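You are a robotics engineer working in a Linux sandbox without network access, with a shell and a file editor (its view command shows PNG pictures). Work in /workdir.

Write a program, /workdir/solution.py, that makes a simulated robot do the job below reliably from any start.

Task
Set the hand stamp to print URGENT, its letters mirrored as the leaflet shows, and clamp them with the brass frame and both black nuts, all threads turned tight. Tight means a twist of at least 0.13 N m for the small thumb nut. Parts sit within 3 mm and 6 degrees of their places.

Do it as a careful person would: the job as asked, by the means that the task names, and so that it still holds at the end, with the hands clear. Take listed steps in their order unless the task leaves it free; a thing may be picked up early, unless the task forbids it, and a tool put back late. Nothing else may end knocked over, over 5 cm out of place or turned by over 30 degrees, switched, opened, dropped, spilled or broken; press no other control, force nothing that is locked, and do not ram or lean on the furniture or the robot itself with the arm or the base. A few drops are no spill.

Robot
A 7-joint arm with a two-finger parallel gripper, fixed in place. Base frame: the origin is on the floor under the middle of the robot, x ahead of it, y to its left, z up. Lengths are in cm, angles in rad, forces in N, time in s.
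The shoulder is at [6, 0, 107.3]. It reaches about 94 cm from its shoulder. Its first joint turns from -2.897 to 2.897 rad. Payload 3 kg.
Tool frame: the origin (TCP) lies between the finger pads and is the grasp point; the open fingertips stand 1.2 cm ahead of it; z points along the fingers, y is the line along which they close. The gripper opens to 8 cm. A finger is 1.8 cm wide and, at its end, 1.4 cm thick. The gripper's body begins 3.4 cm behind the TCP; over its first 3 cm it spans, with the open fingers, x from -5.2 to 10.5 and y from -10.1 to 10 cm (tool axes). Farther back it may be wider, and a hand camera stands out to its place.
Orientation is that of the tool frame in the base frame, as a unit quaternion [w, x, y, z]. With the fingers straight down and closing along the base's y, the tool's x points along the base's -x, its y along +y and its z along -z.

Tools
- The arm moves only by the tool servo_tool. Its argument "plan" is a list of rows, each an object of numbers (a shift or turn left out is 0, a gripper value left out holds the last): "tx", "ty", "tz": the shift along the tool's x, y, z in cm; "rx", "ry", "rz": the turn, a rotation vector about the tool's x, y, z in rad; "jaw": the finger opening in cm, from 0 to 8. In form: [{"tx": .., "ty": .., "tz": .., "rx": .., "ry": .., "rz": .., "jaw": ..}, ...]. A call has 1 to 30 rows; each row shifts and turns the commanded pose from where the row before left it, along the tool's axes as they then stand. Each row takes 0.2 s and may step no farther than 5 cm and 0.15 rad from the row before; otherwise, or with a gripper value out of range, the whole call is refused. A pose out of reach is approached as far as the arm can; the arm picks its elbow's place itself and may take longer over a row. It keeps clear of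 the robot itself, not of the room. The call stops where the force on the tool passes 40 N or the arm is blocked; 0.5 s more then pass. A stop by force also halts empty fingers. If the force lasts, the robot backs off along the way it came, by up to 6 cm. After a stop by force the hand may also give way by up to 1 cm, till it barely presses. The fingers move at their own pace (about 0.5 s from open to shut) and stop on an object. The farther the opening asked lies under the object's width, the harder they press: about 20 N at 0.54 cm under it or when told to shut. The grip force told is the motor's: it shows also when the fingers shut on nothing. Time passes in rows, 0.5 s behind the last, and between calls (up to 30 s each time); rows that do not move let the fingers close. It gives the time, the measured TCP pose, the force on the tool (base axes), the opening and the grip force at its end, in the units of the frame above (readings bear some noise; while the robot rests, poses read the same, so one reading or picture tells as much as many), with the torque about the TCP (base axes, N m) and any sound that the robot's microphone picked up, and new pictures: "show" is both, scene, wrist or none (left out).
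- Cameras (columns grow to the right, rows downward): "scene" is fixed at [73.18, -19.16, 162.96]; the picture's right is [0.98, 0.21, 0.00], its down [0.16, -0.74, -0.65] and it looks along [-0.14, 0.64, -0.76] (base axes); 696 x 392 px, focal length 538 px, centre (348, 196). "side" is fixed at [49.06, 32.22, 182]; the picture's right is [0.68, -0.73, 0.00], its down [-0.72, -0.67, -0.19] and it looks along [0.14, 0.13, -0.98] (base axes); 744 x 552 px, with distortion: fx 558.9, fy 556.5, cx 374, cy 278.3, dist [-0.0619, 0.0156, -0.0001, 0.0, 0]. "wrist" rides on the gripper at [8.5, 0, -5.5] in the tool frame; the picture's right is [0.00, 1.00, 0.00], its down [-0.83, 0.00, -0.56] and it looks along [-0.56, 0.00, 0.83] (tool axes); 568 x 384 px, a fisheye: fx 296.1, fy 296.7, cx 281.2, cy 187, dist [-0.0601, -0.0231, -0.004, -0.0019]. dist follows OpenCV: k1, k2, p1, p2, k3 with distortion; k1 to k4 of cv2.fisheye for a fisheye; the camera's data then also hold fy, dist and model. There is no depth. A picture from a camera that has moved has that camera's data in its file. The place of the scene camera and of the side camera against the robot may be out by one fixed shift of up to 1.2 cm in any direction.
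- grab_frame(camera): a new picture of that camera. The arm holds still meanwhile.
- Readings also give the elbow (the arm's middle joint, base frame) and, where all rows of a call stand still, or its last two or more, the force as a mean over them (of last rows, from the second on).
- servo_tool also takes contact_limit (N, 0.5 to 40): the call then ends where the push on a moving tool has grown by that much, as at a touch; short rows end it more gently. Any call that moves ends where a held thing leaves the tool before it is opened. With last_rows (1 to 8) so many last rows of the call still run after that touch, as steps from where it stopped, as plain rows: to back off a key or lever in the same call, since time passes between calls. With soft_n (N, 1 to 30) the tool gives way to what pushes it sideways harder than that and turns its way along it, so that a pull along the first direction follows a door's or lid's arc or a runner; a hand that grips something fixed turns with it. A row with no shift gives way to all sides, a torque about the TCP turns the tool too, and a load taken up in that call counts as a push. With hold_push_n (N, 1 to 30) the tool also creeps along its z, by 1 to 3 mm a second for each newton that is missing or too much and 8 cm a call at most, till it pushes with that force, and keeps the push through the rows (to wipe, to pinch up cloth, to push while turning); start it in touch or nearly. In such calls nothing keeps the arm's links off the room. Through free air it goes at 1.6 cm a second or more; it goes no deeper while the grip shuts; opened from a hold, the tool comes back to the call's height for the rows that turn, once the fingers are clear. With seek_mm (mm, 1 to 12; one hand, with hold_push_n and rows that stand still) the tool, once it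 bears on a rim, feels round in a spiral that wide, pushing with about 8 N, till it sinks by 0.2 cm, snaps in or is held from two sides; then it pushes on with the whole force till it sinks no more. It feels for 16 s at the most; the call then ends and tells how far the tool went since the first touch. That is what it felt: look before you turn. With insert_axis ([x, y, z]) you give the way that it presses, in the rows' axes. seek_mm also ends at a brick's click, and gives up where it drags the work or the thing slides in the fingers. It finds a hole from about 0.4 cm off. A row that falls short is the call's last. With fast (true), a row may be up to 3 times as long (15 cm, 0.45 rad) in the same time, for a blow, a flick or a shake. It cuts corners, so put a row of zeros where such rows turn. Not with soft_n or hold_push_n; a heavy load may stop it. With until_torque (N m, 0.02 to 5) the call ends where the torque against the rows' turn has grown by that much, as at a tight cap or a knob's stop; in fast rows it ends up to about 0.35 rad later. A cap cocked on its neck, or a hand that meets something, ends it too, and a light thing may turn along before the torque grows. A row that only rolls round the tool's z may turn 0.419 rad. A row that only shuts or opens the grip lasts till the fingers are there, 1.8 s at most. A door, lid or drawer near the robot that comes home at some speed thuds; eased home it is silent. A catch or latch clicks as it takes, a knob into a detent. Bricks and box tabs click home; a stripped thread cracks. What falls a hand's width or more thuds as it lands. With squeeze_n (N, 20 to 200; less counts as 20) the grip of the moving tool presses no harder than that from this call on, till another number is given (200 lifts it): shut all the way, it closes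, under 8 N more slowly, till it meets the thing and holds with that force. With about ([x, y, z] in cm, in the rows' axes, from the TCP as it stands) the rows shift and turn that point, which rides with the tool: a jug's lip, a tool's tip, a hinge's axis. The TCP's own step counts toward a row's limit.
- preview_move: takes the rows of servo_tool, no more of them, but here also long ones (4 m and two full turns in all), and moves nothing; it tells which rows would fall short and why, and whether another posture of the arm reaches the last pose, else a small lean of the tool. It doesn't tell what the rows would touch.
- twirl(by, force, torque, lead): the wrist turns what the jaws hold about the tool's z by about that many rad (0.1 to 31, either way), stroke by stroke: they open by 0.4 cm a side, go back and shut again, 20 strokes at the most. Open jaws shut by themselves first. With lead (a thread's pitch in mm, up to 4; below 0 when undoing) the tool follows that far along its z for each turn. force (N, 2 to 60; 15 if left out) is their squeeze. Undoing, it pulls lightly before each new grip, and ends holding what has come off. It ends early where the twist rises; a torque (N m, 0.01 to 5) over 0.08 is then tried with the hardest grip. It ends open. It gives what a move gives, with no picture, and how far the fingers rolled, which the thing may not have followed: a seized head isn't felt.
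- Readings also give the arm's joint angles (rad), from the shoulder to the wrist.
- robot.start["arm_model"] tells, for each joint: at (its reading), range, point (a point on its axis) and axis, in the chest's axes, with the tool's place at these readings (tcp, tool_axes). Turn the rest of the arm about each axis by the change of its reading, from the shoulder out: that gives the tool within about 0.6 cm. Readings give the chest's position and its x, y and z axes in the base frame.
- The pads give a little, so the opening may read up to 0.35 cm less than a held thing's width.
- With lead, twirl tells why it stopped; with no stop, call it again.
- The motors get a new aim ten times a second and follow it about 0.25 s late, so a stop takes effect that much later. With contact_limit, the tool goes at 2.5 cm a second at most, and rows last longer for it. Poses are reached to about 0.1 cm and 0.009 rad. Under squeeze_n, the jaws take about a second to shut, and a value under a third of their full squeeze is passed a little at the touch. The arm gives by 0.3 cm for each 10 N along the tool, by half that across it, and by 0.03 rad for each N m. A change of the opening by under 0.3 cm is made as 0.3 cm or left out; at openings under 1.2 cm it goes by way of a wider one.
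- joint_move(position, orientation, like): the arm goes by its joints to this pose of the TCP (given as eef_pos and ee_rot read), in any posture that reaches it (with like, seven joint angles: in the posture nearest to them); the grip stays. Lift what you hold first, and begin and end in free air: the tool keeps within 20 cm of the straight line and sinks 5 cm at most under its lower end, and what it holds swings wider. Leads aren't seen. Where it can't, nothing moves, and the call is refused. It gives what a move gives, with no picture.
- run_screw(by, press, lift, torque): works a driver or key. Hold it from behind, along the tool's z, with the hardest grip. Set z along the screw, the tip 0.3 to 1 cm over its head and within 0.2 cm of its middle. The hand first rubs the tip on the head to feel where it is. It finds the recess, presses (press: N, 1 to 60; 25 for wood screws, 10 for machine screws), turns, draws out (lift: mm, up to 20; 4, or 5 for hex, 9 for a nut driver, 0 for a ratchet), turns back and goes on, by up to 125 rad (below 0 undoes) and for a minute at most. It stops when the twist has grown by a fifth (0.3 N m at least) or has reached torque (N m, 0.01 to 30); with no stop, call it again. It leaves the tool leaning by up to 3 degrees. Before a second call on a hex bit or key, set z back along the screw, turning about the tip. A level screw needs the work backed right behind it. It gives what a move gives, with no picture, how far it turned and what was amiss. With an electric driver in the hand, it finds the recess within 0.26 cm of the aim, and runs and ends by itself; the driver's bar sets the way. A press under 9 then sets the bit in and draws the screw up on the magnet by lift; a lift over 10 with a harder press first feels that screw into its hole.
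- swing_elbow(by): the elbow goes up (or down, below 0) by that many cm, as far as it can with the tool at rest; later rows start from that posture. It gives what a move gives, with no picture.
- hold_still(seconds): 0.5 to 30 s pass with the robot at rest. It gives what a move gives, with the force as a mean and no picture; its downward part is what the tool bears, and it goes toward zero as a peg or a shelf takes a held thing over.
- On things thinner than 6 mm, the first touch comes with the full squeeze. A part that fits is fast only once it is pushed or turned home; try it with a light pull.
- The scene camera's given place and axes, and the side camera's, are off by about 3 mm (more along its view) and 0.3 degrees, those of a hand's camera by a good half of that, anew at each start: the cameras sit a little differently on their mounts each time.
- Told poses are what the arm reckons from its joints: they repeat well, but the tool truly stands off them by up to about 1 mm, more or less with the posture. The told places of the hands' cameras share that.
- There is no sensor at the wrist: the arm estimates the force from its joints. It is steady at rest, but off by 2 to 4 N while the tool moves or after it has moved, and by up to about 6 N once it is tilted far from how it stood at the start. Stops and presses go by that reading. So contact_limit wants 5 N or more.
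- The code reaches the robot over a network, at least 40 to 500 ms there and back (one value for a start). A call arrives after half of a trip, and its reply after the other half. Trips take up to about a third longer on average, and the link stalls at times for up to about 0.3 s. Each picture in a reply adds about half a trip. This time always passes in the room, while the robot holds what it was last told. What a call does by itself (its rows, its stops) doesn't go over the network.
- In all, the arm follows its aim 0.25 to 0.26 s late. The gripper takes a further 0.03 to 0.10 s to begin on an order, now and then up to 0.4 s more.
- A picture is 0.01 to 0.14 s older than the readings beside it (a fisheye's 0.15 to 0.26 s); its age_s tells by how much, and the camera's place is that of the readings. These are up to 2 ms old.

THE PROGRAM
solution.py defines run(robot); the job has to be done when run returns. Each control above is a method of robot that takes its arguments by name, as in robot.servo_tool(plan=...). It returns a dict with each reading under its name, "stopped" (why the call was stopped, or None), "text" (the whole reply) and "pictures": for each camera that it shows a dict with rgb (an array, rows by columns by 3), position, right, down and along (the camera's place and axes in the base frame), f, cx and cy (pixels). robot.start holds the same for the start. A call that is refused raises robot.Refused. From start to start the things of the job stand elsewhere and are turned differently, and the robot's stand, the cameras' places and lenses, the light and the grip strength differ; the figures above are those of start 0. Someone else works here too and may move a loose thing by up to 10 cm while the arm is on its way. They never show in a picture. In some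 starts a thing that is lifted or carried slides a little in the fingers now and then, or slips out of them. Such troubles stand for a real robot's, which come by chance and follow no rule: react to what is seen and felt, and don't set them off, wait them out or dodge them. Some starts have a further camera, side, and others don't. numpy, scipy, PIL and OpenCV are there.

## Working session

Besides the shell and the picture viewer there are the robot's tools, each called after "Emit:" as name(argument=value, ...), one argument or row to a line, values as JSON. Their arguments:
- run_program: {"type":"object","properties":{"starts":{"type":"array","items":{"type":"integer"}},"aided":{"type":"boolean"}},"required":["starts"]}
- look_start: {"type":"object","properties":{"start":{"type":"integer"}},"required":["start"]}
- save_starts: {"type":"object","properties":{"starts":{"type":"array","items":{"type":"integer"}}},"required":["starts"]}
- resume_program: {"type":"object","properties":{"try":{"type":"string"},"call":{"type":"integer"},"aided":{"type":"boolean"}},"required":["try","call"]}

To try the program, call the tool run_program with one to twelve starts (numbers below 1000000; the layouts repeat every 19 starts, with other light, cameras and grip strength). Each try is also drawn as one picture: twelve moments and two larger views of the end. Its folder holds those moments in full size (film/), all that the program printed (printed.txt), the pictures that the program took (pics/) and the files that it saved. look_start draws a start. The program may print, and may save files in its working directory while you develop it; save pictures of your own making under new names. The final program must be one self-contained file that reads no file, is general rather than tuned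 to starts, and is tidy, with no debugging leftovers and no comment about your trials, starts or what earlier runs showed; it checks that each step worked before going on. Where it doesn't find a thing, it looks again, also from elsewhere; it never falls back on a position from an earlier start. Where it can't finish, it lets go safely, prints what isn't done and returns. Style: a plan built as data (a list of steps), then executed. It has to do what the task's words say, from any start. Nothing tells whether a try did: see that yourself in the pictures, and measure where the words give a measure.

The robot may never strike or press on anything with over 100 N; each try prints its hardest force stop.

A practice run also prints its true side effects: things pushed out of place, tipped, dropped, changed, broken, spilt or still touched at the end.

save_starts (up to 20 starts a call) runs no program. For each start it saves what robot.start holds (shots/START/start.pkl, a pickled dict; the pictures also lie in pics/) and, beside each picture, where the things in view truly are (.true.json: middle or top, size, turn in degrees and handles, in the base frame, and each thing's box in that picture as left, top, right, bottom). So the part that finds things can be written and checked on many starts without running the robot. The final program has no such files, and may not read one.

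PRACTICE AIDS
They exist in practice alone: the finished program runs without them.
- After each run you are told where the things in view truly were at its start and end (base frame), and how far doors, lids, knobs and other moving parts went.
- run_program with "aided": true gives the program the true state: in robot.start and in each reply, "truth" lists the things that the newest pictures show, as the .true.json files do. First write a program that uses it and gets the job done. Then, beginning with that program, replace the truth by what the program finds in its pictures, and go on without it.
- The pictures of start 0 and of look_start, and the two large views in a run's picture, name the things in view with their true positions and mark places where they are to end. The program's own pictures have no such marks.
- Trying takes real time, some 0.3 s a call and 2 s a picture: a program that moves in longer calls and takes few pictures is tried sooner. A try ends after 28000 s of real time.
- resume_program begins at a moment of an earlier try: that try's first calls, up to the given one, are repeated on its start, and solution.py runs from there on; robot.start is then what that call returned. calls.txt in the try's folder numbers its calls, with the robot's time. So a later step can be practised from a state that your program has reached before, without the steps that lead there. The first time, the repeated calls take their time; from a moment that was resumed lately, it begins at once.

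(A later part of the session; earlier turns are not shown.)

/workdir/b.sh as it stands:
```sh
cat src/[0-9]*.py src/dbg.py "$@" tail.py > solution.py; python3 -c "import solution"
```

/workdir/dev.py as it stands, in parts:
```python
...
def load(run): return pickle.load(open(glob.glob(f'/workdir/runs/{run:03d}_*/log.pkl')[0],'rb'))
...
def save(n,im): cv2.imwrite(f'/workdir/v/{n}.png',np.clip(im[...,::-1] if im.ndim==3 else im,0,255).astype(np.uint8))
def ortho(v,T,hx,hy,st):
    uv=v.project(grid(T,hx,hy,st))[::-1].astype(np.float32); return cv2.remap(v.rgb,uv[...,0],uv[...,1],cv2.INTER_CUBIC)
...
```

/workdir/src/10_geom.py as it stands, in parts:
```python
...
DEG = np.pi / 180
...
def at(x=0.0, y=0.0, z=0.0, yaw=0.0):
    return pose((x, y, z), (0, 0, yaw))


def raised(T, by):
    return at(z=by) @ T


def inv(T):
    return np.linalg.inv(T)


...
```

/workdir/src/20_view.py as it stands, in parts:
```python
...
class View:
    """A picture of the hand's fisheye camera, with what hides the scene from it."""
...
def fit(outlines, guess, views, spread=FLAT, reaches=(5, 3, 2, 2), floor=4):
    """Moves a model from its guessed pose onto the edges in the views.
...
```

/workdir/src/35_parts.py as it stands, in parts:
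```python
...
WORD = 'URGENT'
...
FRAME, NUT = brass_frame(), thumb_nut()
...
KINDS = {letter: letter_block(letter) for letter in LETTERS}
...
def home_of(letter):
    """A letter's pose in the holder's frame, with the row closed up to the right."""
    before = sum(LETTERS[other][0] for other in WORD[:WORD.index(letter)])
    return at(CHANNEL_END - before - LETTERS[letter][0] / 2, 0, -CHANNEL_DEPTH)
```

Emit:
run_program(
  starts=[300,301,302,303,304,305,306,307,308,309,310,311],
)

```text
start 300: the program ran to its end; ended at 963 s after 419 calls; force stops 0; side effects: none; picture: runs/083_start300/film.png
truly, at the start (base frame, cm): letter u block middle [41.9, 50.9, 75.2], turned -51.0 degrees; letter r block middle [55.9, 39.4, 75.2], turned -116.0 degrees; letter g block middle [44.3, 44.0, 75.2], turned 84.0 degrees; letter e block middle [47.3, 47.7, 75.2], turned -15.0 degrees; letter n block middle [57.5, 11.4, 75.2], turned 89.0 degrees; letter t block middle [32.7, 42.0, 75.2], turned -69.0 degrees; brass frame middle [55.1, 24.1, 75.6], turned -46.0 degrees; small thumb nut middle [69.0, 21.0, 74.5], turned -1.0 degrees; small thumb nut middle [44.7, 31.2, 74.5], turned -121.0 degrees; postcard middle [76.4, 4.2, 75.4], turned -45.0 degrees; frame rest middle [55.1, 24.1, 74.7], turned -46.0 degrees
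truly, at the end (base frame, cm): letter u block middle [65.4, 40.0, 82.6], turned -45.0 degrees; letter r block middle [64.1, 41.2, 82.6], turned -45.0 degrees; letter g block middle [62.8, 42.5, 82.6], turned -45.0 degrees; letter e block middle [61.6, 43.7, 82.6], turned -45.0 degrees; letter n block middle [60.4, 44.9, 82.6], turned 135.0 degrees; letter t block middle [59.1, 46.2, 82.6], turned -45.0 degrees; brass frame middle [62.3, 43.0, 82.4], turned -45.0 degrees; small thumb nut middle [67.9, 37.4, 83.1], turned -48.0 degrees; small thumb nut middle [56.6, 48.8, 83.1], turned -151.0 degrees; stamp holder middle [62.2, 43.1, 79.5], turned -45.0 degrees; stamp leaflet middle [71.8, 56.4, 87.3], turned -50.0 degrees; letter c block middle [46.7, 39.5, 75.2], turned -49.0 degrees; frame rest middle [55.1, 24.1, 74.7], turned -46.0 degrees; letter f block middle [37.3, 38.3, 75.2], turned -39.0 degrees; sender label middle [85.2, 20.4, 80.5], turned 45.0 degrees; green seal middle [88.8, 16.0, 80.6], turned -45.0 degrees
truly, parts that move: white carton right wall turns from 90 (shut) to 0 (open) degrees: 2 at the start, 2 to 2 on the way, 2 at the end
The nut stands still in the hardest grip and bears 0.20 N m.
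The nut stands still in the hardest grip and bears 0.20 N m.
The stamp is set to URGENT and clamped.

start 301: the program ran to its end; ended at 886 s after 398 calls; force stops 1, the hardest at 40 N; side effects: none; picture: runs/083_start301/film.png
truly, at the start (base frame, cm): letter u block middle [41.7, 33.5, 75.2], turned 128.0 degrees; letter r block middle [45.2, 64.0, 75.2], turned -49.0 degrees; letter g block middle [53.8, 26.9, 75.2], turned 35.0 degrees; letter e block middle [53.4, 16.9, 75.2], turned 142.0 degrees; letter n block middle [41.8, 67.5, 75.2], turned 75.0 degrees; letter t block middle [35.1, 49.1, 75.2], turned -12.0 degrees; brass frame middle [54.7, 34.7, 75.6], turned -43.0 degrees; small thumb nut middle [45.3, 30.7, 74.5], turned 73.0 degrees; small thumb nut middle [46.0, 46.3, 74.5], turned 109.0 degrees; frame rest middle [54.7, 34.7, 74.7], turned -43.0 degrees; letter c block middle [39.7, 46.6, 75.2], turned -49.0 degrees; stamp holder middle [55.2, 50.2, 79.5], turned -45.0 degrees; letter f block middle [30.3, 45.4, 75.2], turned -39.0 degrees; postcard middle [69.3, 11.3, 75.4], turned -45.0 degrees
truly, at the end (base frame, cm): letter u block middle [58.3, 47.1, 82.6], turned -45.0 degrees; letter r block middle [57.1, 48.3, 82.6], turned -44.0 degrees; letter g block middle [55.8, 49.6, 82.6], turned -44.0 degrees; letter e block middle [54.6, 50.8, 82.6], turned -44.0 degrees; letter n block middle [53.4, 52.0, 82.6], turned 136.0 degrees; letter t block middle [52.1, 53.3, 82.6], turned -44.0 degrees; brass frame middle [55.3, 50.1, 82.4], turned -45.0 degrees; small thumb nut middle [60.8, 44.5, 83.1], turned 27.0 degrees; small thumb nut middle [49.6, 55.9, 83.1], turned 63.0 degrees; stamp holder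 middle [55.2, 50.2, 79.5], turned -45.0 degrees; frame rest middle [54.7, 34.7, 74.7], turned -43.0 degrees; letter c block middle [39.7, 46.6, 75.2], turned -49.0 degrees; stamp leaflet middle [62.5, 75.2, 87.3], turned -43.0 degrees; letter f block middle [30.3, 45.4, 75.2], turned -39.0 degrees; sender label middle [78.1, 27.5, 80.5], turned 45.0 degrees; green seal middle [81.8, 23.1, 80.6], turned -45.0 degrees
truly, parts that move: white carton right top flap turns from 90 (shut) to 0 (open) degrees: -0 at the start, -0 to -0 on the way, -0 at the end; white carton right bottom flap turns from 90 (shut) to 0 (open) degrees: -0 at the start, -0 to -0 on the way, -0 at the end
tighten the left nut: stopped in row 7: the force on the tool passed its limit at 40 N (the readings are from after the stop); the commanded pose is now the measured one
The nut stands still in the hardest grip and bears 0.54 N m.
The nut stands still in the hardest grip and bears 0.46 N m.
The stamp is set to URGENT and clamped.

start 302: the program ran to its end; ended at 1341 s after 550 calls; force stops 0; side effects: none; picture: runs/083_start302/film.png
truly, at the start (base frame, cm): letter u block middle [53.2, 57.1, 75.2], turned -2.0 degrees; letter r block middle [57.1, 54.3, 75.2], turned -46.0 degrees; letter g block middle [59.9, 34.5, 75.2], turned 89.0 degrees; letter e block middle [75.6, 36.6, 75.2], turned 51.0 degrees; letter n block middle [67.3, 25.3, 75.2], turned -36.0 degrees; letter t block middle [53.9, 38.4, 75.2], turned -32.0 degrees; brass frame middle [73.0, 28.5, 75.6], turned -41.0 degrees; small thumb nut middle [66.4, 45.4, 74.5], turned 90.0 degrees; small thumb nut middle [72.1, 19.9, 74.5], turned -157.0 degrees
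truly, at the end (base frame, cm): letter u block middle [79.4, 47.1, 82.6], turned -45.0 degrees; letter r block middle [78.2, 48.3, 82.6], turned -45.0 degrees; letter g block middle [76.9, 49.6, 82.6], turned -45.0 degrees; letter e block middle [75.7, 50.8, 82.6], turned -45.0 degrees; letter n block middle [74.5, 52.1, 82.6], turned 135.0 degrees; letter t block middle [73.2, 53.3, 82.6], turned -45.0 degrees; brass frame middle [76.4, 50.0, 82.4], turned -45.0 degrees; small thumb nut middle [70.8, 55.9, 83.1], turned 57.0 degrees; small thumb nut middle [82.0, 44.5, 83.1], turned -179.0 degrees; stamp holder middle [76.4, 50.2, 79.5], turned -45.0 degrees; letter c block middle [60.9, 46.6, 75.2], turned -49.0 degrees; stamp leaflet middle [88.7, 59.9, 87.3], turned -50.0 degrees; letter f block middle [51.5, 45.4, 75.2], turned -39.0 degrees; frame rest middle [73.0, 28.5, 74.7], turned -41.0 degrees; red tape gun middle [44.2, 70.2, 76.9], turned 55.0 degrees; sender label middle [99.3, 27.5, 80.5], turned 45.0 degrees
truly, parts that move: white carton right wall turns from 90 (shut) to 0 (open) degrees: 2 at the start, 2 to 2 on the way, 2 at the end; white carton right bottom flap turns from 90 (shut) to 0 (open) degrees: -0 at the start, -0 to -0 on the way, -0 at the end
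The nut stands still in the hardest grip and bears 0.27 N m.
The nut stands still in the hardest grip and bears 0.31 N m.
The stamp is set to URGENT and clamped.

start 303: the program ran to its end; ended at 778 s after 407 calls; force stops 0; side effects: none; picture: runs/083_start303/film.png
truly, at the start (base frame, cm): letter u block middle [44.3, 43.5, 75.2], turned 71.0 degrees; letter r block middle [57.2, 28.0, 75.2], turned 54.0 degrees; letter g block middle [31.7, 28.2, 75.2], turned -161.0 degrees; letter e block middle [51.5, 11.2, 75.2], turned 27.0 degrees; letter n block middle [31.6, 42.8, 75.2], turned -130.0 degrees; letter t block middle [63.1, 24.6, 75.2], turned -31.0 degrees; brass frame middle [57.4, 20.0, 75.6], turned -45.0 degrees; small thumb nut middle [50.7, 17.2, 74.5], turned -165.0 degrees; small thumb nut middle [38.3, 27.0, 74.5], turned 21.0 degrees; letter f block middle [33.8, 34.8, 75.2], turned -39.0 degrees; letter c block middle [43.2, 36.0, 75.2], turned -49.0 degrees; frame rest middle [57.4, 20.0, 74.7], turned -45.0 degrees; stamp holder middle [58.7, 39.6, 79.5], turned -45.0 degrees
truly, at the end (base frame, cm): letter u block middle [61.8, 36.6, 82.6], turned -45.0 degrees; letter r block middle [60.6, 37.8, 82.6], turned -45.0 degrees; letter g block middle [59.3, 39.1, 82.6], turned -45.0 degrees; letter e block middle [58.1, 40.3, 82.6], turned -45.0 degrees; letter n block middle [56.8, 41.5, 82.6], turned -45.0 degrees; letter t block middle [55.6, 42.8, 82.6], turned -45.0 degrees; brass frame middle [58.7, 39.7, 82.4], turned -45.0 degrees; small thumb nut middle [53.0, 45.3, 83.1], turned 158.0 degrees; small thumb nut middle [64.3, 34.0, 83.1], turned -12.0 degrees; stamp holder middle [58.7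, 39.7, 79.5], turned -45.0 degrees; stamp leaflet middle [71.8, 52.7, 87.3], turned -58.0 degrees; letter c block middle [43.2, 36.0, 75.2], turned -49.0 degrees; frame rest middle [57.4, 20.0, 74.7], turned -45.0 degrees; letter f block middle [33.8, 34.8, 75.2], turned -39.0 degrees; red tape gun middle [26.5, 59.6, 76.9], turned 55.0 degrees; sender label middle [81.7, 16.9, 80.5], turned 45.0 degrees
truly, parts that move: white carton right wall turns from 90 (shut) to 0 (open) degrees: 2 at the start, 2 to 2 on the way, 2 at the end; white carton right bottom flap turns from 90 (shut) to 0 (open) degrees: -0 at the start, -0 to -0 on the way, -0 at the end
set the letter G: stopped in row 20: the held thing left the tool; the commanded pose is now the measured one
The nut stands still in the hardest grip and bears 0.32 N m.
The nut stands still in the hardest grip and bears 0.36 N m.
The stamp is set to URGENT and clamped.

start 304: the program ran to its end; ended at 1219 s after 524 calls; force stops 0; side effects: none; picture: runs/083_start304/film.png
truly, at the start (base frame, cm): letter u block middle [65.1, 45.1, 75.2], turned 155.0 degrees; letter r block middle [45.9, 49.6, 75.2], turned 140.0 degrees; letter g block middle [55.5, 48.9, 75.2], turned 40.0 degrees; letter e block middle [63.8, 28.1, 75.2], turned 162.0 degrees; letter n block middle [59.7, 36.6, 75.2], turned 71.0 degrees; letter t block middle [67.2, 35.5, 75.2], turned -169.0 degrees; brass frame middle [79.7, 33.0, 75.6], turned -50.0 degrees; small thumb nut middle [72.3, 43.6, 74.5], turned 110.0 degrees; small thumb nut middle [68.0, 26.3, 74.5], turned 72.0 degrees
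truly, at the end (base frame, cm): letter u block middle [79.4, 47.1, 82.6], turned -45.0 degrees; letter r block middle [78.2, 48.3, 82.6], turned -45.0 degrees; letter g block middle [76.9, 49.6, 82.6], turned -45.0 degrees; letter e block middle [75.7, 50.8, 82.6], turned -45.0 degrees; letter n block middle [74.5, 52.0, 82.6], turned 135.0 degrees; letter t block middle [73.2, 53.3, 82.6], turned -45.0 degrees; brass frame middle [76.4, 50.0, 82.4], turned -45.0 degrees; small thumb nut middle [70.8, 55.8, 83.1], turned 70.0 degrees; small thumb nut middle [82.1, 44.5, 83.1], turned 28.0 degrees; stamp holder middle [76.4, 50.2, 79.5], turned -45.0 degrees; letter c block middle [60.9, 46.6, 75.2], turned -49.0 degrees; letter f block middle [51.5, 45.4, 75.2], turned -39.0 degrees; frame rest middle [79.7, 33.0, 74.7], turned -50.0 degrees; stamp leaflet middle [90.9, 71.1, 87.3], turned -53.0 degrees; red tape gun middle [44.2, 70.2, 76.9], turned 55.0 degrees; sender label middle [99.3, 27.5, 80.5], turned 45.0 degrees
truly, parts that move: white carton right bottom flap turns from 90 (shut) to 0 (open) degrees: -0 at the start, -0 to -0 on the way, -0 at the end; white carton right wall turns from 90 (shut) to 0 (open) degrees: 2 at the start, 2 to 2 on the way, 2 at the end
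The nut stands still in the hardest grip and bears 0.33 N m.
The nut stands still in the hardest grip and bears 0.31 N m.
The stamp is set to URGENT and clamped.

start 305: the program ran to its end; ended at 1041 s after 472 calls; force stops 0; side effects: none; picture: runs/083_start305/film.png
truly, at the start (base frame, cm): letter u block middle [32.4, 51.9, 75.2], turned 103.0 degrees; letter r block middle [54.9, 23.4, 75.2], turned 63.0 degrees; letter g block middle [69.1, 30.1, 75.2], turned -14.0 degrees; letter e block middle [50.2, 28.5, 75.2], turned -24.0 degrees; letter n block middle [48.4, 24.4, 75.2], turned -145.0 degrees; letter t block middle [31.0, 44.8, 75.2], turned -143.0 degrees; brass frame middle [59.6, 29.5, 75.6], turned -34.0 degrees; small thumb nut middle [46.7, 36.7, 74.5], turned -86.0 degrees; small thumb nut middle [41.9, 27.6, 74.5], turned 112.0 degrees; letter c block middle [43.2, 43.1, 75.2], turned -49.0 degrees; letter f block middle [33.8, 41.9, 75.2], turned -39.0 degrees; frame rest middle [59.6, 29.5, 74.7], turned -34.0 degrees; stamp holder middle [58.7, 46.7, 79.5], turned -45.0 degrees
truly, at the end (base frame, cm): letter u block middle [61.7, 43.6, 82.6], turned -45.0 degrees; letter r block middle [60.5, 44.9, 82.6], turned -45.0 degrees; letter g block middle [59.2, 46.2, 82.6], turned -45.0 degrees; letter e block middle [58.0, 47.4, 82.6], turned -45.0 degrees; letter n block middle [56.8, 48.6, 82.6], turned 135.0 degrees; letter t block middle [55.5, 49.9, 82.6], turned -46.0 degrees; brass frame middle [58.7, 46.7, 82.4], turned -45.0 degrees; small thumb nut middle [64.3, 41.0, 83.1], turned -143.0 degrees; small thumb nut middle [53.1, 52.4, 83.1], turned 66.0 degrees; stamp holder middle [58.7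, 46.7, 79.5], turned -45.0 degrees; letter c block middle [43.2, 43.1, 75.2], turned -49.0 degrees; stamp leaflet middle [70.4, 57.4, 87.3], turned -39.0 degrees; letter f block middle [33.8, 41.9, 75.2], turned -39.0 degrees; red tape gun middle [26.5, 66.7, 76.9], turned 55.0 degrees; frame rest middle [59.6, 29.5, 74.7], turned -34.0 degrees
truly, parts that move: white carton right bottom flap turns from 90 (shut) to 0 (open) degrees: -0 at the start, -0 to -0 on the way, -0 at the end; white carton right wall turns from 90 (shut) to 0 (open) degrees: 2 at the start, 2 to 2 on the way, 2 at the end
lay on the brass frame: stopped in row 8: the held thing left the tool; the commanded pose is now the measured one
The nut stands still in the hardest grip and bears 0.47 N m.
The nut stands still in the hardest grip and bears 0.38 N m.
inspect the stamp: the R is not seen at its place
inspect the stamp: the R is not seen at its place
inspect the stamp: the R is not seen at its place
inspect the stamp: the R is not seen at its place
inspect the stamp: the R is not seen at its place
inspect the stamp: the R is not seen at its place
inspect the stamp: the R is not seen at its place
inspect the stamp: the R is not seen at its place
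Not done: inspect the stamp

start 306: the program ran to its end; ended at 844 s after 423 calls; force stops 0; side effects: none; picture: runs/083_start306/film.png
truly, at the start (base frame, cm): letter u block middle [9.8, 49.6, 75.2], turned -52.0 degrees; letter r block middle [23.7, 36.6, 75.2], turned -73.0 degrees; letter g block middle [36.5, 50.0, 75.2], turned 35.0 degrees; letter e block middle [20.7, 46.1, 75.2], turned -178.0 degrees; letter n block middle [18.5, 61.9, 75.2], turned -126.0 degrees; letter t block middle [35.8, 34.1, 75.2], turned -145.0 degrees; brass frame middle [38.6, 41.3, 75.6], turned 7.0 degrees; small thumb nut middle [25.4, 52.5, 74.5], turned 33.0 degrees; small thumb nut middle [51.9, 55.9, 74.5], turned 137.0 degrees; red tape gun middle [-3.4, 50.9, 76.9], turned 100.0 degrees; letter f block middle [19.3, 38.5, 75.2], turned 6.0 degrees; letter c block middle [25.1, 46.0, 75.2], turned -4.0 degrees; stamp holder middle [33.5, 59.5, 79.5], turned 0.0 degrees; white carton right wall middle [-26.0, 49.5, 74.4], turned to 2.0 degrees (shut 90.0, open 0.0); white carton right bottom flap middle [-26.0, 41.0, 74.4], turned to -0.0 degrees (shut 90.0, open 0.0); white carton right top flap middle [-26.0, 58.0, 74.4], turned to -0.0 degrees (shut 90.0, open 0.0)
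truly, at the end (base frame, cm): letter u block middle [38.0, 59.5, 82.6], turned 0.0 degrees; letter r block middle [36.2, 59.5, 82.6], turned 0.0 degrees; letter g block middle [34.4, 59.5, 82.6], turned 0.0 degrees; letter e block middle [32.7, 59.5, 82.6], turned 0.0 degrees; letter n block middle [30.9, 59.5, 82.6], turned 180.0 degrees; letter t block middle [29.1, 59.5, 82.6], turned 0.0 degrees; brass frame middle [33.6, 59.5, 82.4], turned 0.0 degrees; small thumb nut middle [25.5, 59.5, 83.1], turned 7.0 degrees; small thumb nut middle [41.5, 59.5, 83.1], turned 77.0 degrees; stamp holder middle [33.5, 59.5, 79.5], turned 0.0 degrees; stamp leaflet middle [32.8, 80.8, 87.3], turned -8.0 degrees; letter c block middle [25.1, 46.0, 75.2], turned -4.0 degrees; frame rest middle [38.6, 41.3, 74.7], turned 7.0 degrees; letter f block middle [19.3, 38.5, 75.2], turned 6.0 degrees; sender label middle [65.8, 59.7, 80.5], turned 90.0 degrees; red tape gun middle [-3.4, 50.9, 76.9], turned 100.0 degrees
truly, parts that move: white carton right wall turns from 90 (shut) to 0 (open) degrees: 2 at the start, 2 to 2 on the way, 2 at the end; white carton right bottom flap turns from 90 (shut) to 0 (open) degrees: -0 at the start, -0 to -0 on the way, -0 at the end; white carton right top flap turns from 90 (shut) to 0 (open) degrees: -0 at the start, -0 to -0 on the way, -0 at the end
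The nut stands still in the hardest grip and bears 0.35 N m.
The nut stands still in the hardest grip and bears 0.36 N m.
The stamp is set to URGENT and clamped.

start 307: the program ran to its end; ended at 804 s after 411 calls; force stops 0; side effects: none; picture: runs/083_start307/film.png
truly, at the start (base frame, cm): letter u block middle [41.9, 26.9, 75.2], turned -97.0 degrees; letter r block middle [48.6, 46.9, 75.2], turned -99.0 degrees; letter g block middle [80.9, 29.7, 75.2], turned 158.0 degrees; letter e block middle [54.9, 33.2, 75.2], turned 152.0 degrees; letter n block middle [51.1, 52.4, 75.2], turned 58.0 degrees; letter t block middle [31.9, 36.2, 75.2], turned 139.0 degrees; brass frame middle [64.2, 19.1, 75.6], turned -74.0 degrees; small thumb nut middle [45.9, 34.1, 74.5], turned 104.0 degrees; small thumb nut middle [56.6, 13.8, 74.5], turned 113.0 degrees; letter f block middle [40.9, 34.8, 75.2], turned -39.0 degrees; frame rest middle [64.2, 19.1, 74.7], turned -74.0 degrees
truly, at the end (base frame, cm): letter u block middle [68.9, 36.4, 82.6], turned -45.0 degrees; letter r block middle [67.7, 37.6, 82.6], turned -45.0 degrees; letter g block middle [66.4, 38.9, 82.6], turned -45.0 degrees; letter e block middle [65.2, 40.1, 82.6], turned -45.0 degrees; letter n block middle [64.0, 41.4, 82.6], turned 135.0 degrees; letter t block middle [62.7, 42.7, 82.6], turned -46.0 degrees; brass frame middle [65.8, 39.4, 82.4], turned -45.0 degrees; small thumb nut middle [60.2, 45.3, 83.1], turned 55.0 degrees; small thumb nut middle [71.4, 33.9, 83.1], turned 63.0 degrees; stamp holder middle [65.8, 39.6, 79.5], turned -45.0 degrees; letter c block middle [50.3, 36.0, 75.2], turned -49.0 degrees; frame rest middle [64.2, 19.1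, 74.7], turned -74.0 degrees; stamp leaflet middle [80.0, 62.7, 87.3], turned -42.0 degrees; letter f block middle [40.9, 34.8, 75.2], turned -39.0 degrees; sender label middle [88.7, 16.9, 80.5], turned 45.0 degrees; green seal middle [92.4, 12.5, 80.6], turned -45.0 degrees
truly, parts that move: white carton right wall turns from 90 (shut) to 0 (open) degrees: 2 at the start, 2 to 2 on the way, 2 at the end; white carton right top flap turns from 90 (shut) to 0 (open) degrees: -0 at the start, -0 to -0 on the way, -0 at the end; white carton right bottom flap turns from 90 (shut) to 0 (open) degrees: -0 at the start, -0 to -0 on the way, -0 at the end
The nut stands still in the hardest grip and bears 0.54 N m.
The nut stands still in the hardest grip and bears 0.59 N m.
The stamp is set to URGENT and clamped.

start 308: the program ran to its end; ended at 1127 s after 517 calls; force stops 0; side effects: none; picture: runs/083_start308/film.png
truly, at the start (base frame, cm): letter u block middle [44.3, 59.7, 75.2], turned 130.0 degrees; letter r block middle [56.8, 49.9, 75.2], turned -55.0 degrees; letter g block middle [37.0, 60.2, 75.2], turned 153.0 degrees; letter e block middle [48.9, 42.1, 75.2], turned -60.0 degrees; letter n block middle [45.4, 34.8, 75.2], turned 31.0 degrees; letter t block middle [44.8, 44.9, 75.2], turned -155.0 degrees; brass frame middle [61.7, 37.8, 75.6], turned -62.0 degrees; small thumb nut middle [59.2, 26.0, 74.5], turned 142.0 degrees; small thumb nut middle [66.3, 24.5, 74.5], turned -70.0 degrees
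truly, at the end (base frame, cm): letter u block middle [68.9, 50.5, 82.6], turned -45.0 degrees; letter r block middle [67.7, 51.8, 82.6], turned -45.0 degrees; letter g block middle [66.4, 53.1, 82.6], turned -45.0 degrees; letter e block middle [65.2, 54.3, 82.6], turned -45.0 degrees; letter n block middle [64.0, 55.5, 82.6], turned 135.0 degrees; letter t block middle [62.7, 56.8, 82.6], turned -45.0 degrees; brass frame middle [65.8, 53.6, 82.4], turned -45.0 degrees; small thumb nut middle [60.2, 59.4, 83.1], turned 102.0 degrees; small thumb nut middle [71.4, 48.0, 83.1], turned -67.0 degrees; stamp holder middle [65.8, 53.7, 79.5], turned -45.0 degrees; letter c block middle [50.3, 50.1, 75.2], turned -49.0 degrees; frame rest middle [61.7, 37.8, 74.7], turned -62.0 degrees; letter f block middle [40.9, 48.9, 75.2], turned -39.0 degrees; stamp leaflet middle [74.8, 74.3, 87.3], turned -46.0 degrees; red tape gun middle [33.6, 73.7, 76.9], turned 55.0 degrees; sender label middle [88.7, 31.0, 80.5], turned 45.0 degrees
truly, parts that move: white carton right wall turns from 90 (shut) to 0 (open) degrees: 2 at the start, 2 to 2 on the way, 2 at the end; white carton right bottom flap turns from 90 (shut) to 0 (open) degrees: -0 at the start, -0 to -0 on the way, -0 at the end
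set the letter N: stopped in row 10: the held thing left the tool; the commanded pose is now the measured one
The nut stands still in the hardest grip and bears 0.27 N m.
The nut stands still in the hardest grip and bears 0.30 N m.
The stamp is set to URGENT and clamped.

start 309: the program ran to its end; ended at 796 s after 406 calls; force stops 0; side effects: none; picture: runs/083_start309/film.png
truly, at the start (base frame, cm): letter u block middle [64.7, 15.0, 75.2], turned -73.0 degrees; letter r block middle [46.4, 50.4, 75.2], turned 132.0 degrees; letter g block middle [50.2, 24.7, 75.2], turned 88.0 degrees; letter e block middle [33.4, 43.4, 75.2], turned -163.0 degrees; letter n block middle [54.9, 20.3, 75.2], turned -50.0 degrees; letter t block middle [55.6, 37.2, 75.2], turned -57.0 degrees; brass frame middle [64.7, 25.2, 75.6], turned -46.0 degrees; small thumb nut middle [50.1, 36.5, 74.5], turned -84.0 degrees; small thumb nut middle [53.3, 32.0, 74.5], turned 54.0 degrees
truly, at the end (base frame, cm): letter u block middle [65.3, 40.0, 82.6], turned -45.0 degrees; letter r block middle [64.1, 41.2, 82.6], turned -45.0 degrees; letter g block middle [62.8, 42.5, 82.6], turned -45.0 degrees; letter e block middle [61.6, 43.7, 82.6], turned -45.0 degrees; letter n block middle [60.4, 45.0, 82.6], turned -45.0 degrees; letter t block middle [59.1, 46.3, 82.6], turned -45.0 degrees; brass frame middle [62.3, 43.0, 82.4], turned -45.0 degrees; small thumb nut middle [56.6, 48.8, 83.1], turned -155.0 degrees; small thumb nut middle [67.9, 37.4, 83.1], turned 12.0 degrees; stamp holder middle [62.2, 43.1, 79.5], turned -45.0 degrees; letter c block middle [46.7, 39.5, 75.2], turned -49.0 degrees; frame rest middle [64.7, 25.2, 74.7],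 turned -46.0 degrees; stamp leaflet middle [76.5, 63.4, 87.3], turned -54.0 degrees; letter f block middle [37.3, 38.3, 75.2], turned -39.0 degrees; sender label middle [85.2, 20.4, 80.5], turned 45.0 degrees; green seal middle [88.8, 16.0, 80.6], turned -45.0 degrees
truly, parts that move: white carton right wall turns from 90 (shut) to 0 (open) degrees: 2 at the start, 2 to 2 on the way, 2 at the end; white carton right bottom flap turns from 90 (shut) to 0 (open) degrees: -0 at the start, -0 to -0 on the way, -0 at the end
The nut stands still in the hardest grip and bears 0.38 N m.
The nut stands still in the hardest grip and bears 0.37 N m.
The stamp is set to URGENT and clamped.

start 310: the program ran to its end; ended at 797 s after 386 calls; force stops 0; side effects: none; picture: runs/083_start310/film.png
truly, at the start (base frame, cm): letter u block middle [35.2, 44.3, 75.2], turned 77.0 degrees; letter r block middle [52.0, 30.7, 75.2], turned 19.0 degrees; letter g block middle [59.6, 23.8, 75.2], turned -33.0 degrees; letter e block middle [39.6, 55.9, 75.2], turned 66.0 degrees; letter n block middle [64.6, 29.2, 75.2], turned 82.0 degrees; letter t block middle [42.4, 36.1, 75.2], turned 147.0 degrees; brass frame middle [53.5, 41.4, 75.6], turned -32.0 degrees; small thumb nut middle [47.1, 62.2, 74.5], turned 77.0 degrees; small thumb nut middle [38.3, 39.2, 74.5], turned 30.0 degrees; frame rest middle [53.5, 41.4, 74.7], turned -32.0 degrees; letter c block middle [43.2, 50.1, 75.2], turned -49.0 degrees; letter f block middle [33.8, 48.9, 75.2], turned -39.0 degrees; stamp holder middle [58.7, 53.7, 79.5], turned -45.0 degrees; postcard middle [72.8, 14.8, 75.4], turned -45.0 degrees
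truly, at the end (base frame, cm): letter u block middle [61.8, 50.5, 82.6], turned -45.0 degrees; letter r block middle [60.6, 51.8, 82.6], turned -45.0 degrees; letter g block middle [59.3, 53.1, 82.6], turned -45.0 degrees; letter e block middle [58.1, 54.3, 82.6], turned -45.0 degrees; letter n block middle [56.9, 55.5, 82.6], turned 135.0 degrees; letter t block middle [55.6, 56.8, 82.6], turned -45.0 degrees; brass frame middle [58.7, 53.6, 82.4], turned -45.0 degrees; small thumb nut middle [53.1, 59.4, 83.1], turned 58.0 degrees; small thumb nut middle [64.3, 48.0, 83.1], turned -7.0 degrees; stamp holder middle [58.7, 53.7, 79.5], turned -45.0 degrees; frame rest middle [53.5, 41.4, 74.7], turned -32.0 degrees; letter c block middle [43.2, 50.1, 75.2], turned -49.0 degrees; stamp leaflet middle [70.8, 73.8, 87.3], turned -54.0 degrees; letter f block middle [33.8, 48.9, 75.2], turned -39.0 degrees; sender label middle [81.7, 31.0, 80.5], turned 45.0 degrees; green seal middle [85.3, 26.6, 80.6], turned -45.0 degrees
truly, parts that move: white carton right wall turns from 90 (shut) to 0 (open) degrees: 2 at the start, 2 to 2 on the way, 2 at the end
The nut stands still in the hardest grip and bears 0.28 N m.
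The nut stands still in the hardest grip and bears 0.20 N m.
The stamp is set to URGENT and clamped.

start 311: the program ran to its end; ended at 855 s after 410 calls; force stops 0; side effects: none; picture: runs/083_start311/film.png
truly, at the start (base frame, cm): letter u block middle [38.3, 65.0, 75.2], turned 174.0 degrees; letter r block middle [43.3, 28.4, 75.2], turned 103.0 degrees; letter g block middle [34.4, 43.2, 75.2], turned -109.0 degrees; letter e block middle [50.6, 18.9, 75.2], turned -112.0 degrees; letter n block middle [48.4, 47.7, 75.2], turned -81.0 degrees; letter t block middle [34.7, 33.1, 75.2], turned 111.0 degrees; brass frame middle [54.4, 35.4, 75.6], turned -23.0 degrees; small thumb nut middle [26.9, 55.7, 74.5], turned 163.0 degrees; small thumb nut middle [53.9, 24.2, 74.5], turned 8.0 degrees; postcard middle [69.3, 11.3, 75.4], turned -45.0 degrees; frame rest middle [54.4, 35.4, 74.7], turned -23.0 degrees
truly, at the end (base frame, cm): letter u block middle [58.3, 47.2, 82.6], turned -45.0 degrees; letter r block middle [57.0, 48.4, 82.6], turned -45.0 degrees; letter g block middle [55.7, 49.7, 82.6], turned -45.0 degrees; letter e block middle [54.5, 50.9, 82.6], turned -45.0 degrees; letter n block middle [53.3, 52.2, 82.6], turned -45.0 degrees; letter t block middle [52.0, 53.5, 82.6], turned -45.0 degrees; brass frame middle [55.2, 50.3, 82.4], turned 135.0 degrees; small thumb nut middle [49.5, 55.9, 83.1], turned 121.0 degrees; small thumb nut middle [60.8, 44.6, 83.1], turned -34.0 degrees; stamp holder middle [55.1, 50.3, 79.5], turned -45.0 degrees; stamp leaflet middle [66.9, 65.4, 87.3], turned -35.0 degrees; frame rest middle [54.4, 35.4, 74.7], turned -23.0 degrees; letter c block middle [39.7, 46.6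, 75.2], turned -49.0 degrees; letter f block middle [30.3, 45.4, 75.2], turned -39.0 degrees; sender label middle [78.1, 27.5, 80.5], turned 45.0 degrees; green seal middle [81.8, 23.1, 80.6], turned -45.0 degrees
truly, parts that move: white carton right top flap turns from 90 (shut) to 0 (open) degrees: -0 at the start, -0 to -0 on the way, -0 at the end; white carton right bottom flap turns from 90 (shut) to 0 (open) degrees: -0 at the start, -0 to -0 on the way, -0 at the end; white carton right wall turns from 90 (shut) to 0 (open) degrees: 2 at the start, 2 to 2 on the way, 2 at the end
The nut stands still in the hardest grip and bears 0.38 N m.
The nut stands still in the hardest grip and bears 0.29 N m.
The stamp is set to URGENT and clamped.
```

```bash
cd /workdir && ls runs/083_start305 runs/083_start305/pics | tail -12; tail -5 runs/083_start305/calls.txt; grep -n -i "stop" runs/083_start301/calls.txt | head; ls runs/083_start305/pics/*.json | tail -1 | xargs cat | head -40
```

```text
509_wrist.json
509_wrist.png
512_wrist.json
512_wrist.png
515_wrist.json
515_wrist.png
520_wrist.json
520_wrist.png
523_wrist.json
523_wrist.png
526_wrist.json
526_wrist.png
468 1033.9 s preview_move
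469 1036.1 s servo_tool
470 1037.3 s servo_tool
471 1039.1 s servo_tool
472 1040.5 s servo_tool
{"position": [53.23, 52.16, 99.3], "right": [-0.7031, -0.7111, 0.0015], "down": [-0.6889, 0.6816, 0.2468], "along": [-0.1765, 0.1724, -0.9691], "f": 296.1, "cx": 281.2, "cy": 187.0, "fy": 296.7, "dist": [-0.0601, -0.0231, -0.004, -0.0019], "model": "fisheye", "age_s": 0.176}
```

View /workdir/runs/083_start305/film.png

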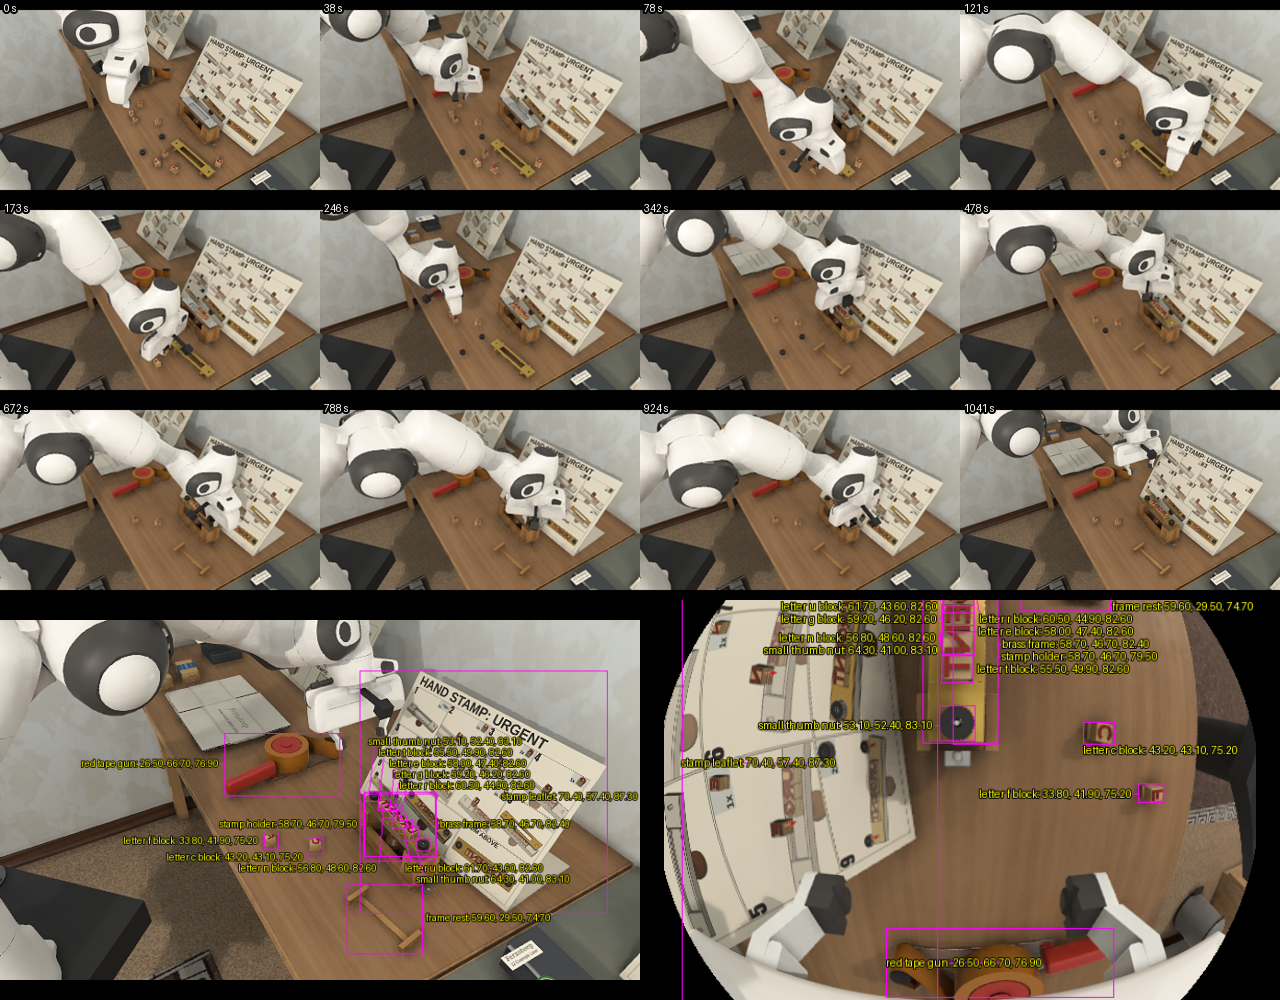

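```bash
cd /workdir && cat > /tmp/i.py <<'EOF'
from dev import *
import json
from PIL import Image
def vw(p):
    j=json.load(open(p+'.json')); j['rgb']=np.array(Image.open(p+'.png').convert('RGB'))
    E=np.eye(4); E[:3,:3]=Rotation.from_matrix(np.array([j['right'],j['down'],j['along']]).T).as_matrix(); E[:3,3]=j['position']
    return View(j,E)
ims=[]
for n in (520,523,526):
    v=vw(f'runs/083_start305/pics/{n}_wrist')
    H=at(58.7,46.7,82.2,-45*DEG)
    H,s=fit(FRAME.outlines,H,[v],(1,1,0,0,0,0.05),(10,6,3,2,2))
    o=[]
    for l in WORD:
        k=KINDS[l]; T,sh=fit(k.outlines,H@home_of(l),[v],k.spread); o.append((l,round(float(sh),2),(inv(H@home_of(l))@T)[:2,3].round(2).tolist()))
    print(n,round(s,2),o)
    ims.append(ortho(v,raised(H,1.6),10,2.5,0.02))
save('a',np.vstack(ims))
EOF
python3 -c "exec(open('/tmp/i.py').read())"
```

```text
520 0.48 [('U', 1.0, [-0.24, -0.06]), ('R', 1.0, [-0.25, -0.05]), ('G', 1.0, [-0.22, -0.04]), ('E', 0.99, [-0.21, -0.04]), ('N', 0.98, [-0.2, -0.01]), ('T', 1.0, [-0.2, -0.02])]
523 0.51 [('U', 1.0, [-0.13, -0.05]), ('R', 1.0, [-0.15, -0.04]), ('G', 1.0, [-0.12, -0.03]), ('E', 1.0, [-0.1, -0.04]), ('N', 1.0, [-0.11, -0.02]), ('T', 0.98, [-0.1, 0.01])]
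526 0.59 [('U', 0.0, [0.0, 0.0]), ('R', 0.0, [0.0, 0.0]), ('G', 0.0, [0.0, 0.0]), ('E', 0.0, [0.0, 0.0]), ('N', 1.0, [-0.16, -0.01]), ('T', 1.0, [-0.15, 0.0])]
```

View /workdir/v/a.png

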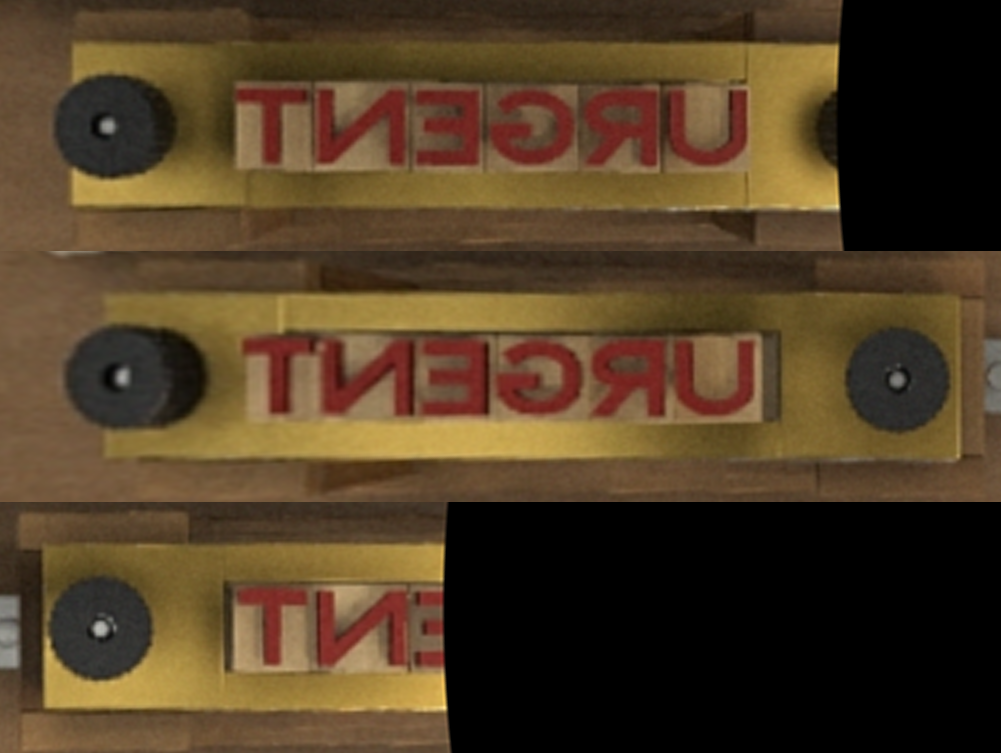

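```bash
cd /workdir && cp solution.py final_v2.py && sh b.sh; cat chk.py ev.py
```

```text
from dev import *
run=int(sys.argv[1])
for s,L in logs(run).items():
    E=pickle.load(open(f'runs/{run:03d}_start{s}/ev.pkl','rb'))
    print(f'== {s} (L{s%19}) t={L[-1][1]["time_s"]:.0f} grip={max(r["grasp_force"] for _,r in L)}')
    for i,t,tag,*a in E:
        if a[0] in('TROUBLE','drag') or a[0]=='stop' and 'left the' not in a[1]: print('   ',i,tag,*[str(x)[:70] for x in a[:2]])
    # jumps of things that the hand was not near
    last={}
    for i,(t,r) in enumerate(L):
        for th in r.get('truth',[]):
            if 'centre' not in th or 'nut' in th['name'] or not any(k in th['name'] for k in('letter','frame','holder','leaflet')): continue
            c=np.array(th['centre']); n=th['name']
            if n in last and np.linalg.norm(c-last[n][1])>0.6:
                d=min(np.linalg.norm(np.array(q['eef_pos'])-last[n][1]) for _,q in L[last[n][0]:i+1])
                if d>2.2 and 'brass' not in n or d>9: print('    JUMP',n,last[n][0],i,last[n][1],c,round(d,1))
            last[n]=(i,c)
    for side in('right','left'):
        R=[r for t,r in L if t in (f'tighten the {side} nut',f'run the {side} nut down')]
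        if not R: continue
        T=tool(R[len(R)//2])
        ys=[(th['yaw'],th['centre'][2]) for q in R if q.get('pictures') for th in q.get('truth',[]) if 'nut' in th['name'] and 'centre' in th and np.linalg.norm(np.array(th['centre'][:2])-T[:2,3])<3]
        if ys: print('   ',side,'lean',round(180-tilt_of(T)/DEG),'past',(ys[0][0]-ys[-1][0])%360,'z',ys[-1][1],end=';')
    print('\n    ',[(e[3][0],e[4]) for e in E if e[3] in('twist','UNDO')])
    print('    refit shares',min([e[5] for e in E if e[3]=='refit_holder'],default=None),min([e[5] for e in E if e[3]=='follow_frame'],default=None))
import pickle,glob,sys
run=int(sys.argv[1]); st=sys.argv[2] if len(sys.argv)>2 else '*'; pat=sys.argv[3:]
for p in sorted(glob.glob(f'/workdir/runs/{run:03d}_start{st}/ev.pkl')):
    print('==',p.split('/')[-2]); last=None
    for i,t,tag,*a in pickle.load(open(p,'rb')):
        if pat and not any(q in tag or q==a[0] for q in pat): continue
        if tag!=last: print('#',tag); last=tag
        print(i,round(t),*[str(x).replace(', ',' ') for x in a if not hasattr(x,'shape') or not x.shape])
```

Emit:
run_program(
  starts=[301,305],
  aided=true,
)

```text
start 301: the program ran to its end; ended at 851 s after 378 calls; force stops 0; side effects: none; picture: runs/084_start301/film.png
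truly, at the start (base frame, cm): letter u block middle [41.7, 33.5, 75.2], turned 128.0 degrees; letter r block middle [45.2, 64.0, 75.2], turned -49.0 degrees; letter g block middle [53.8, 26.9, 75.2], turned 35.0 degrees; letter e block middle [53.4, 16.9, 75.2], turned 142.0 degrees; letter n block middle [41.8, 67.5, 75.2], turned 75.0 degrees; letter t block middle [35.1, 49.1, 75.2], turned -12.0 degrees; brass frame middle [54.7, 34.7, 75.6], turned -43.0 degrees; small thumb nut middle [45.3, 30.7, 74.5], turned 73.0 degrees; small thumb nut middle [46.0, 46.3, 74.5], turned 109.0 degrees; frame rest middle [54.7, 34.7, 74.7], turned -43.0 degrees; letter c block middle [39.7, 46.6, 75.2], turned -49.0 degrees; stamp holder middle [55.2, 50.2, 79.5], turned -45.0 degrees; letter f block middle [30.3, 45.4, 75.2], turned -39.0 degrees; postcard middle [69.3, 11.3, 75.4], turned -45.0 degrees
truly, at the end (base frame, cm): letter u block middle [58.2, 47.1, 82.6], turned -45.0 degrees; letter r block middle [57.0, 48.3, 82.6], turned -45.0 degrees; letter g block middle [55.7, 49.6, 82.6], turned -45.0 degrees; letter e block middle [54.5, 50.8, 82.6], turned -45.0 degrees; letter n block middle [53.3, 52.0, 82.6], turned 135.0 degrees; letter t block middle [52.0, 53.3, 82.6], turned -45.0 degrees; brass frame middle [55.2, 50.1, 82.4], turned -45.0 degrees; small thumb nut middle [60.7, 44.5, 83.1], turned 28.0 degrees; small thumb nut middle [49.5, 55.9, 83.1], turned 64.0 degrees; stamp holder middle [55.1, 50.2, 79.5], turned -45.0 degrees; frame rest middle [54.7, 34.7, 74.7], turned -43.0 degrees; letter c block middle [39.7, 46.6, 75.2], turned -49.0 degrees; stamp leaflet middle [62.5, 75.2, 87.3], turned -43.0 degrees; letter f block middle [30.3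, 45.4, 75.2], turned -39.0 degrees; sender label middle [78.1, 27.5, 80.5], turned 45.0 degrees; green seal middle [81.8, 23.1, 80.6], turned -45.0 degrees
truly, parts that move: white carton right top flap turns from 90 (shut) to 0 (open) degrees: -0 at the start, -0 to -0 on the way, -0 at the end; white carton right bottom flap turns from 90 (shut) to 0 (open) degrees: -0 at the start, -0 to -0 on the way, -0 at the end
The nut stands still in the hardest grip and bears 0.47 N m.
The nut stands still in the hardest grip and bears 0.40 N m.
The stamp is set to URGENT and clamped.
t 850.6 calls 350 cpu 13

start 305: the program ran to its end; ended at 927 s after 392 calls; force stops 0; side effects: none; picture: runs/084_start305/film.png
truly, at the start (base frame, cm): letter u block middle [32.4, 51.9, 75.2], turned 103.0 degrees; letter r block middle [54.9, 23.4, 75.2], turned 63.0 degrees; letter g block middle [69.1, 30.1, 75.2], turned -14.0 degrees; letter e block middle [50.2, 28.5, 75.2], turned -24.0 degrees; letter n block middle [48.4, 24.4, 75.2], turned -145.0 degrees; letter t block middle [31.0, 44.8, 75.2], turned -143.0 degrees; brass frame middle [59.6, 29.5, 75.6], turned -34.0 degrees; small thumb nut middle [46.7, 36.7, 74.5], turned -86.0 degrees; small thumb nut middle [41.9, 27.6, 74.5], turned 112.0 degrees; letter c block middle [43.2, 43.1, 75.2], turned -49.0 degrees; letter f block middle [33.8, 41.9, 75.2], turned -39.0 degrees; frame rest middle [59.6, 29.5, 74.7], turned -34.0 degrees; stamp holder middle [58.7, 46.7, 79.5], turned -45.0 degrees
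truly, at the end (base frame, cm): letter u block middle [61.8, 43.6, 82.6], turned -46.0 degrees; letter r block middle [60.6, 44.9, 82.6], turned -45.0 degrees; letter g block middle [59.3, 46.1, 82.6], turned -45.0 degrees; letter e block middle [58.1, 47.4, 82.6], turned -45.0 degrees; letter n block middle [56.9, 48.6, 82.6], turned 135.0 degrees; letter t block middle [55.6, 49.9, 82.6], turned -45.0 degrees; brass frame middle [58.8, 46.7, 82.4], turned -45.0 degrees; small thumb nut middle [53.0, 52.4, 83.1], turned -128.0 degrees; small thumb nut middle [64.3, 41.0, 83.1], turned 44.0 degrees; stamp holder middle [58.7, 46.7, 79.5], turned -45.0 degrees; stamp leaflet middle [70.4, 57.4, 87.3], turned -39.0 degrees; frame rest middle [59.6, 29.5, 74.7], turned -34.0 degrees; letter c block middle [43.2, 43.1, 75.2], turned -49.0 degrees; letter f block middle [33.8, 41.9, 75.2], turned -39.0 degrees; sender label middle [81.7, 24.0, 80.5], turned 45.0 degrees; green seal middle [85.3, 19.6, 80.6], turned -45.0 degrees
truly, parts that move: white carton right bottom flap turns from 90 (shut) to 0 (open) degrees: -0 at the start, -0 to -0 on the way, -0 at the end; white carton right wall turns from 90 (shut) to 0 (open) degrees: 2 at the start, 2 to 2 on the way, 2 at the end
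The nut stands still in the hardest grip and bears 0.49 N m.
The nut stands still in the hardest grip and bears 0.27 N m.
The stamp is set to URGENT and clamped.
t 926.5 calls 363 cpu 15
```

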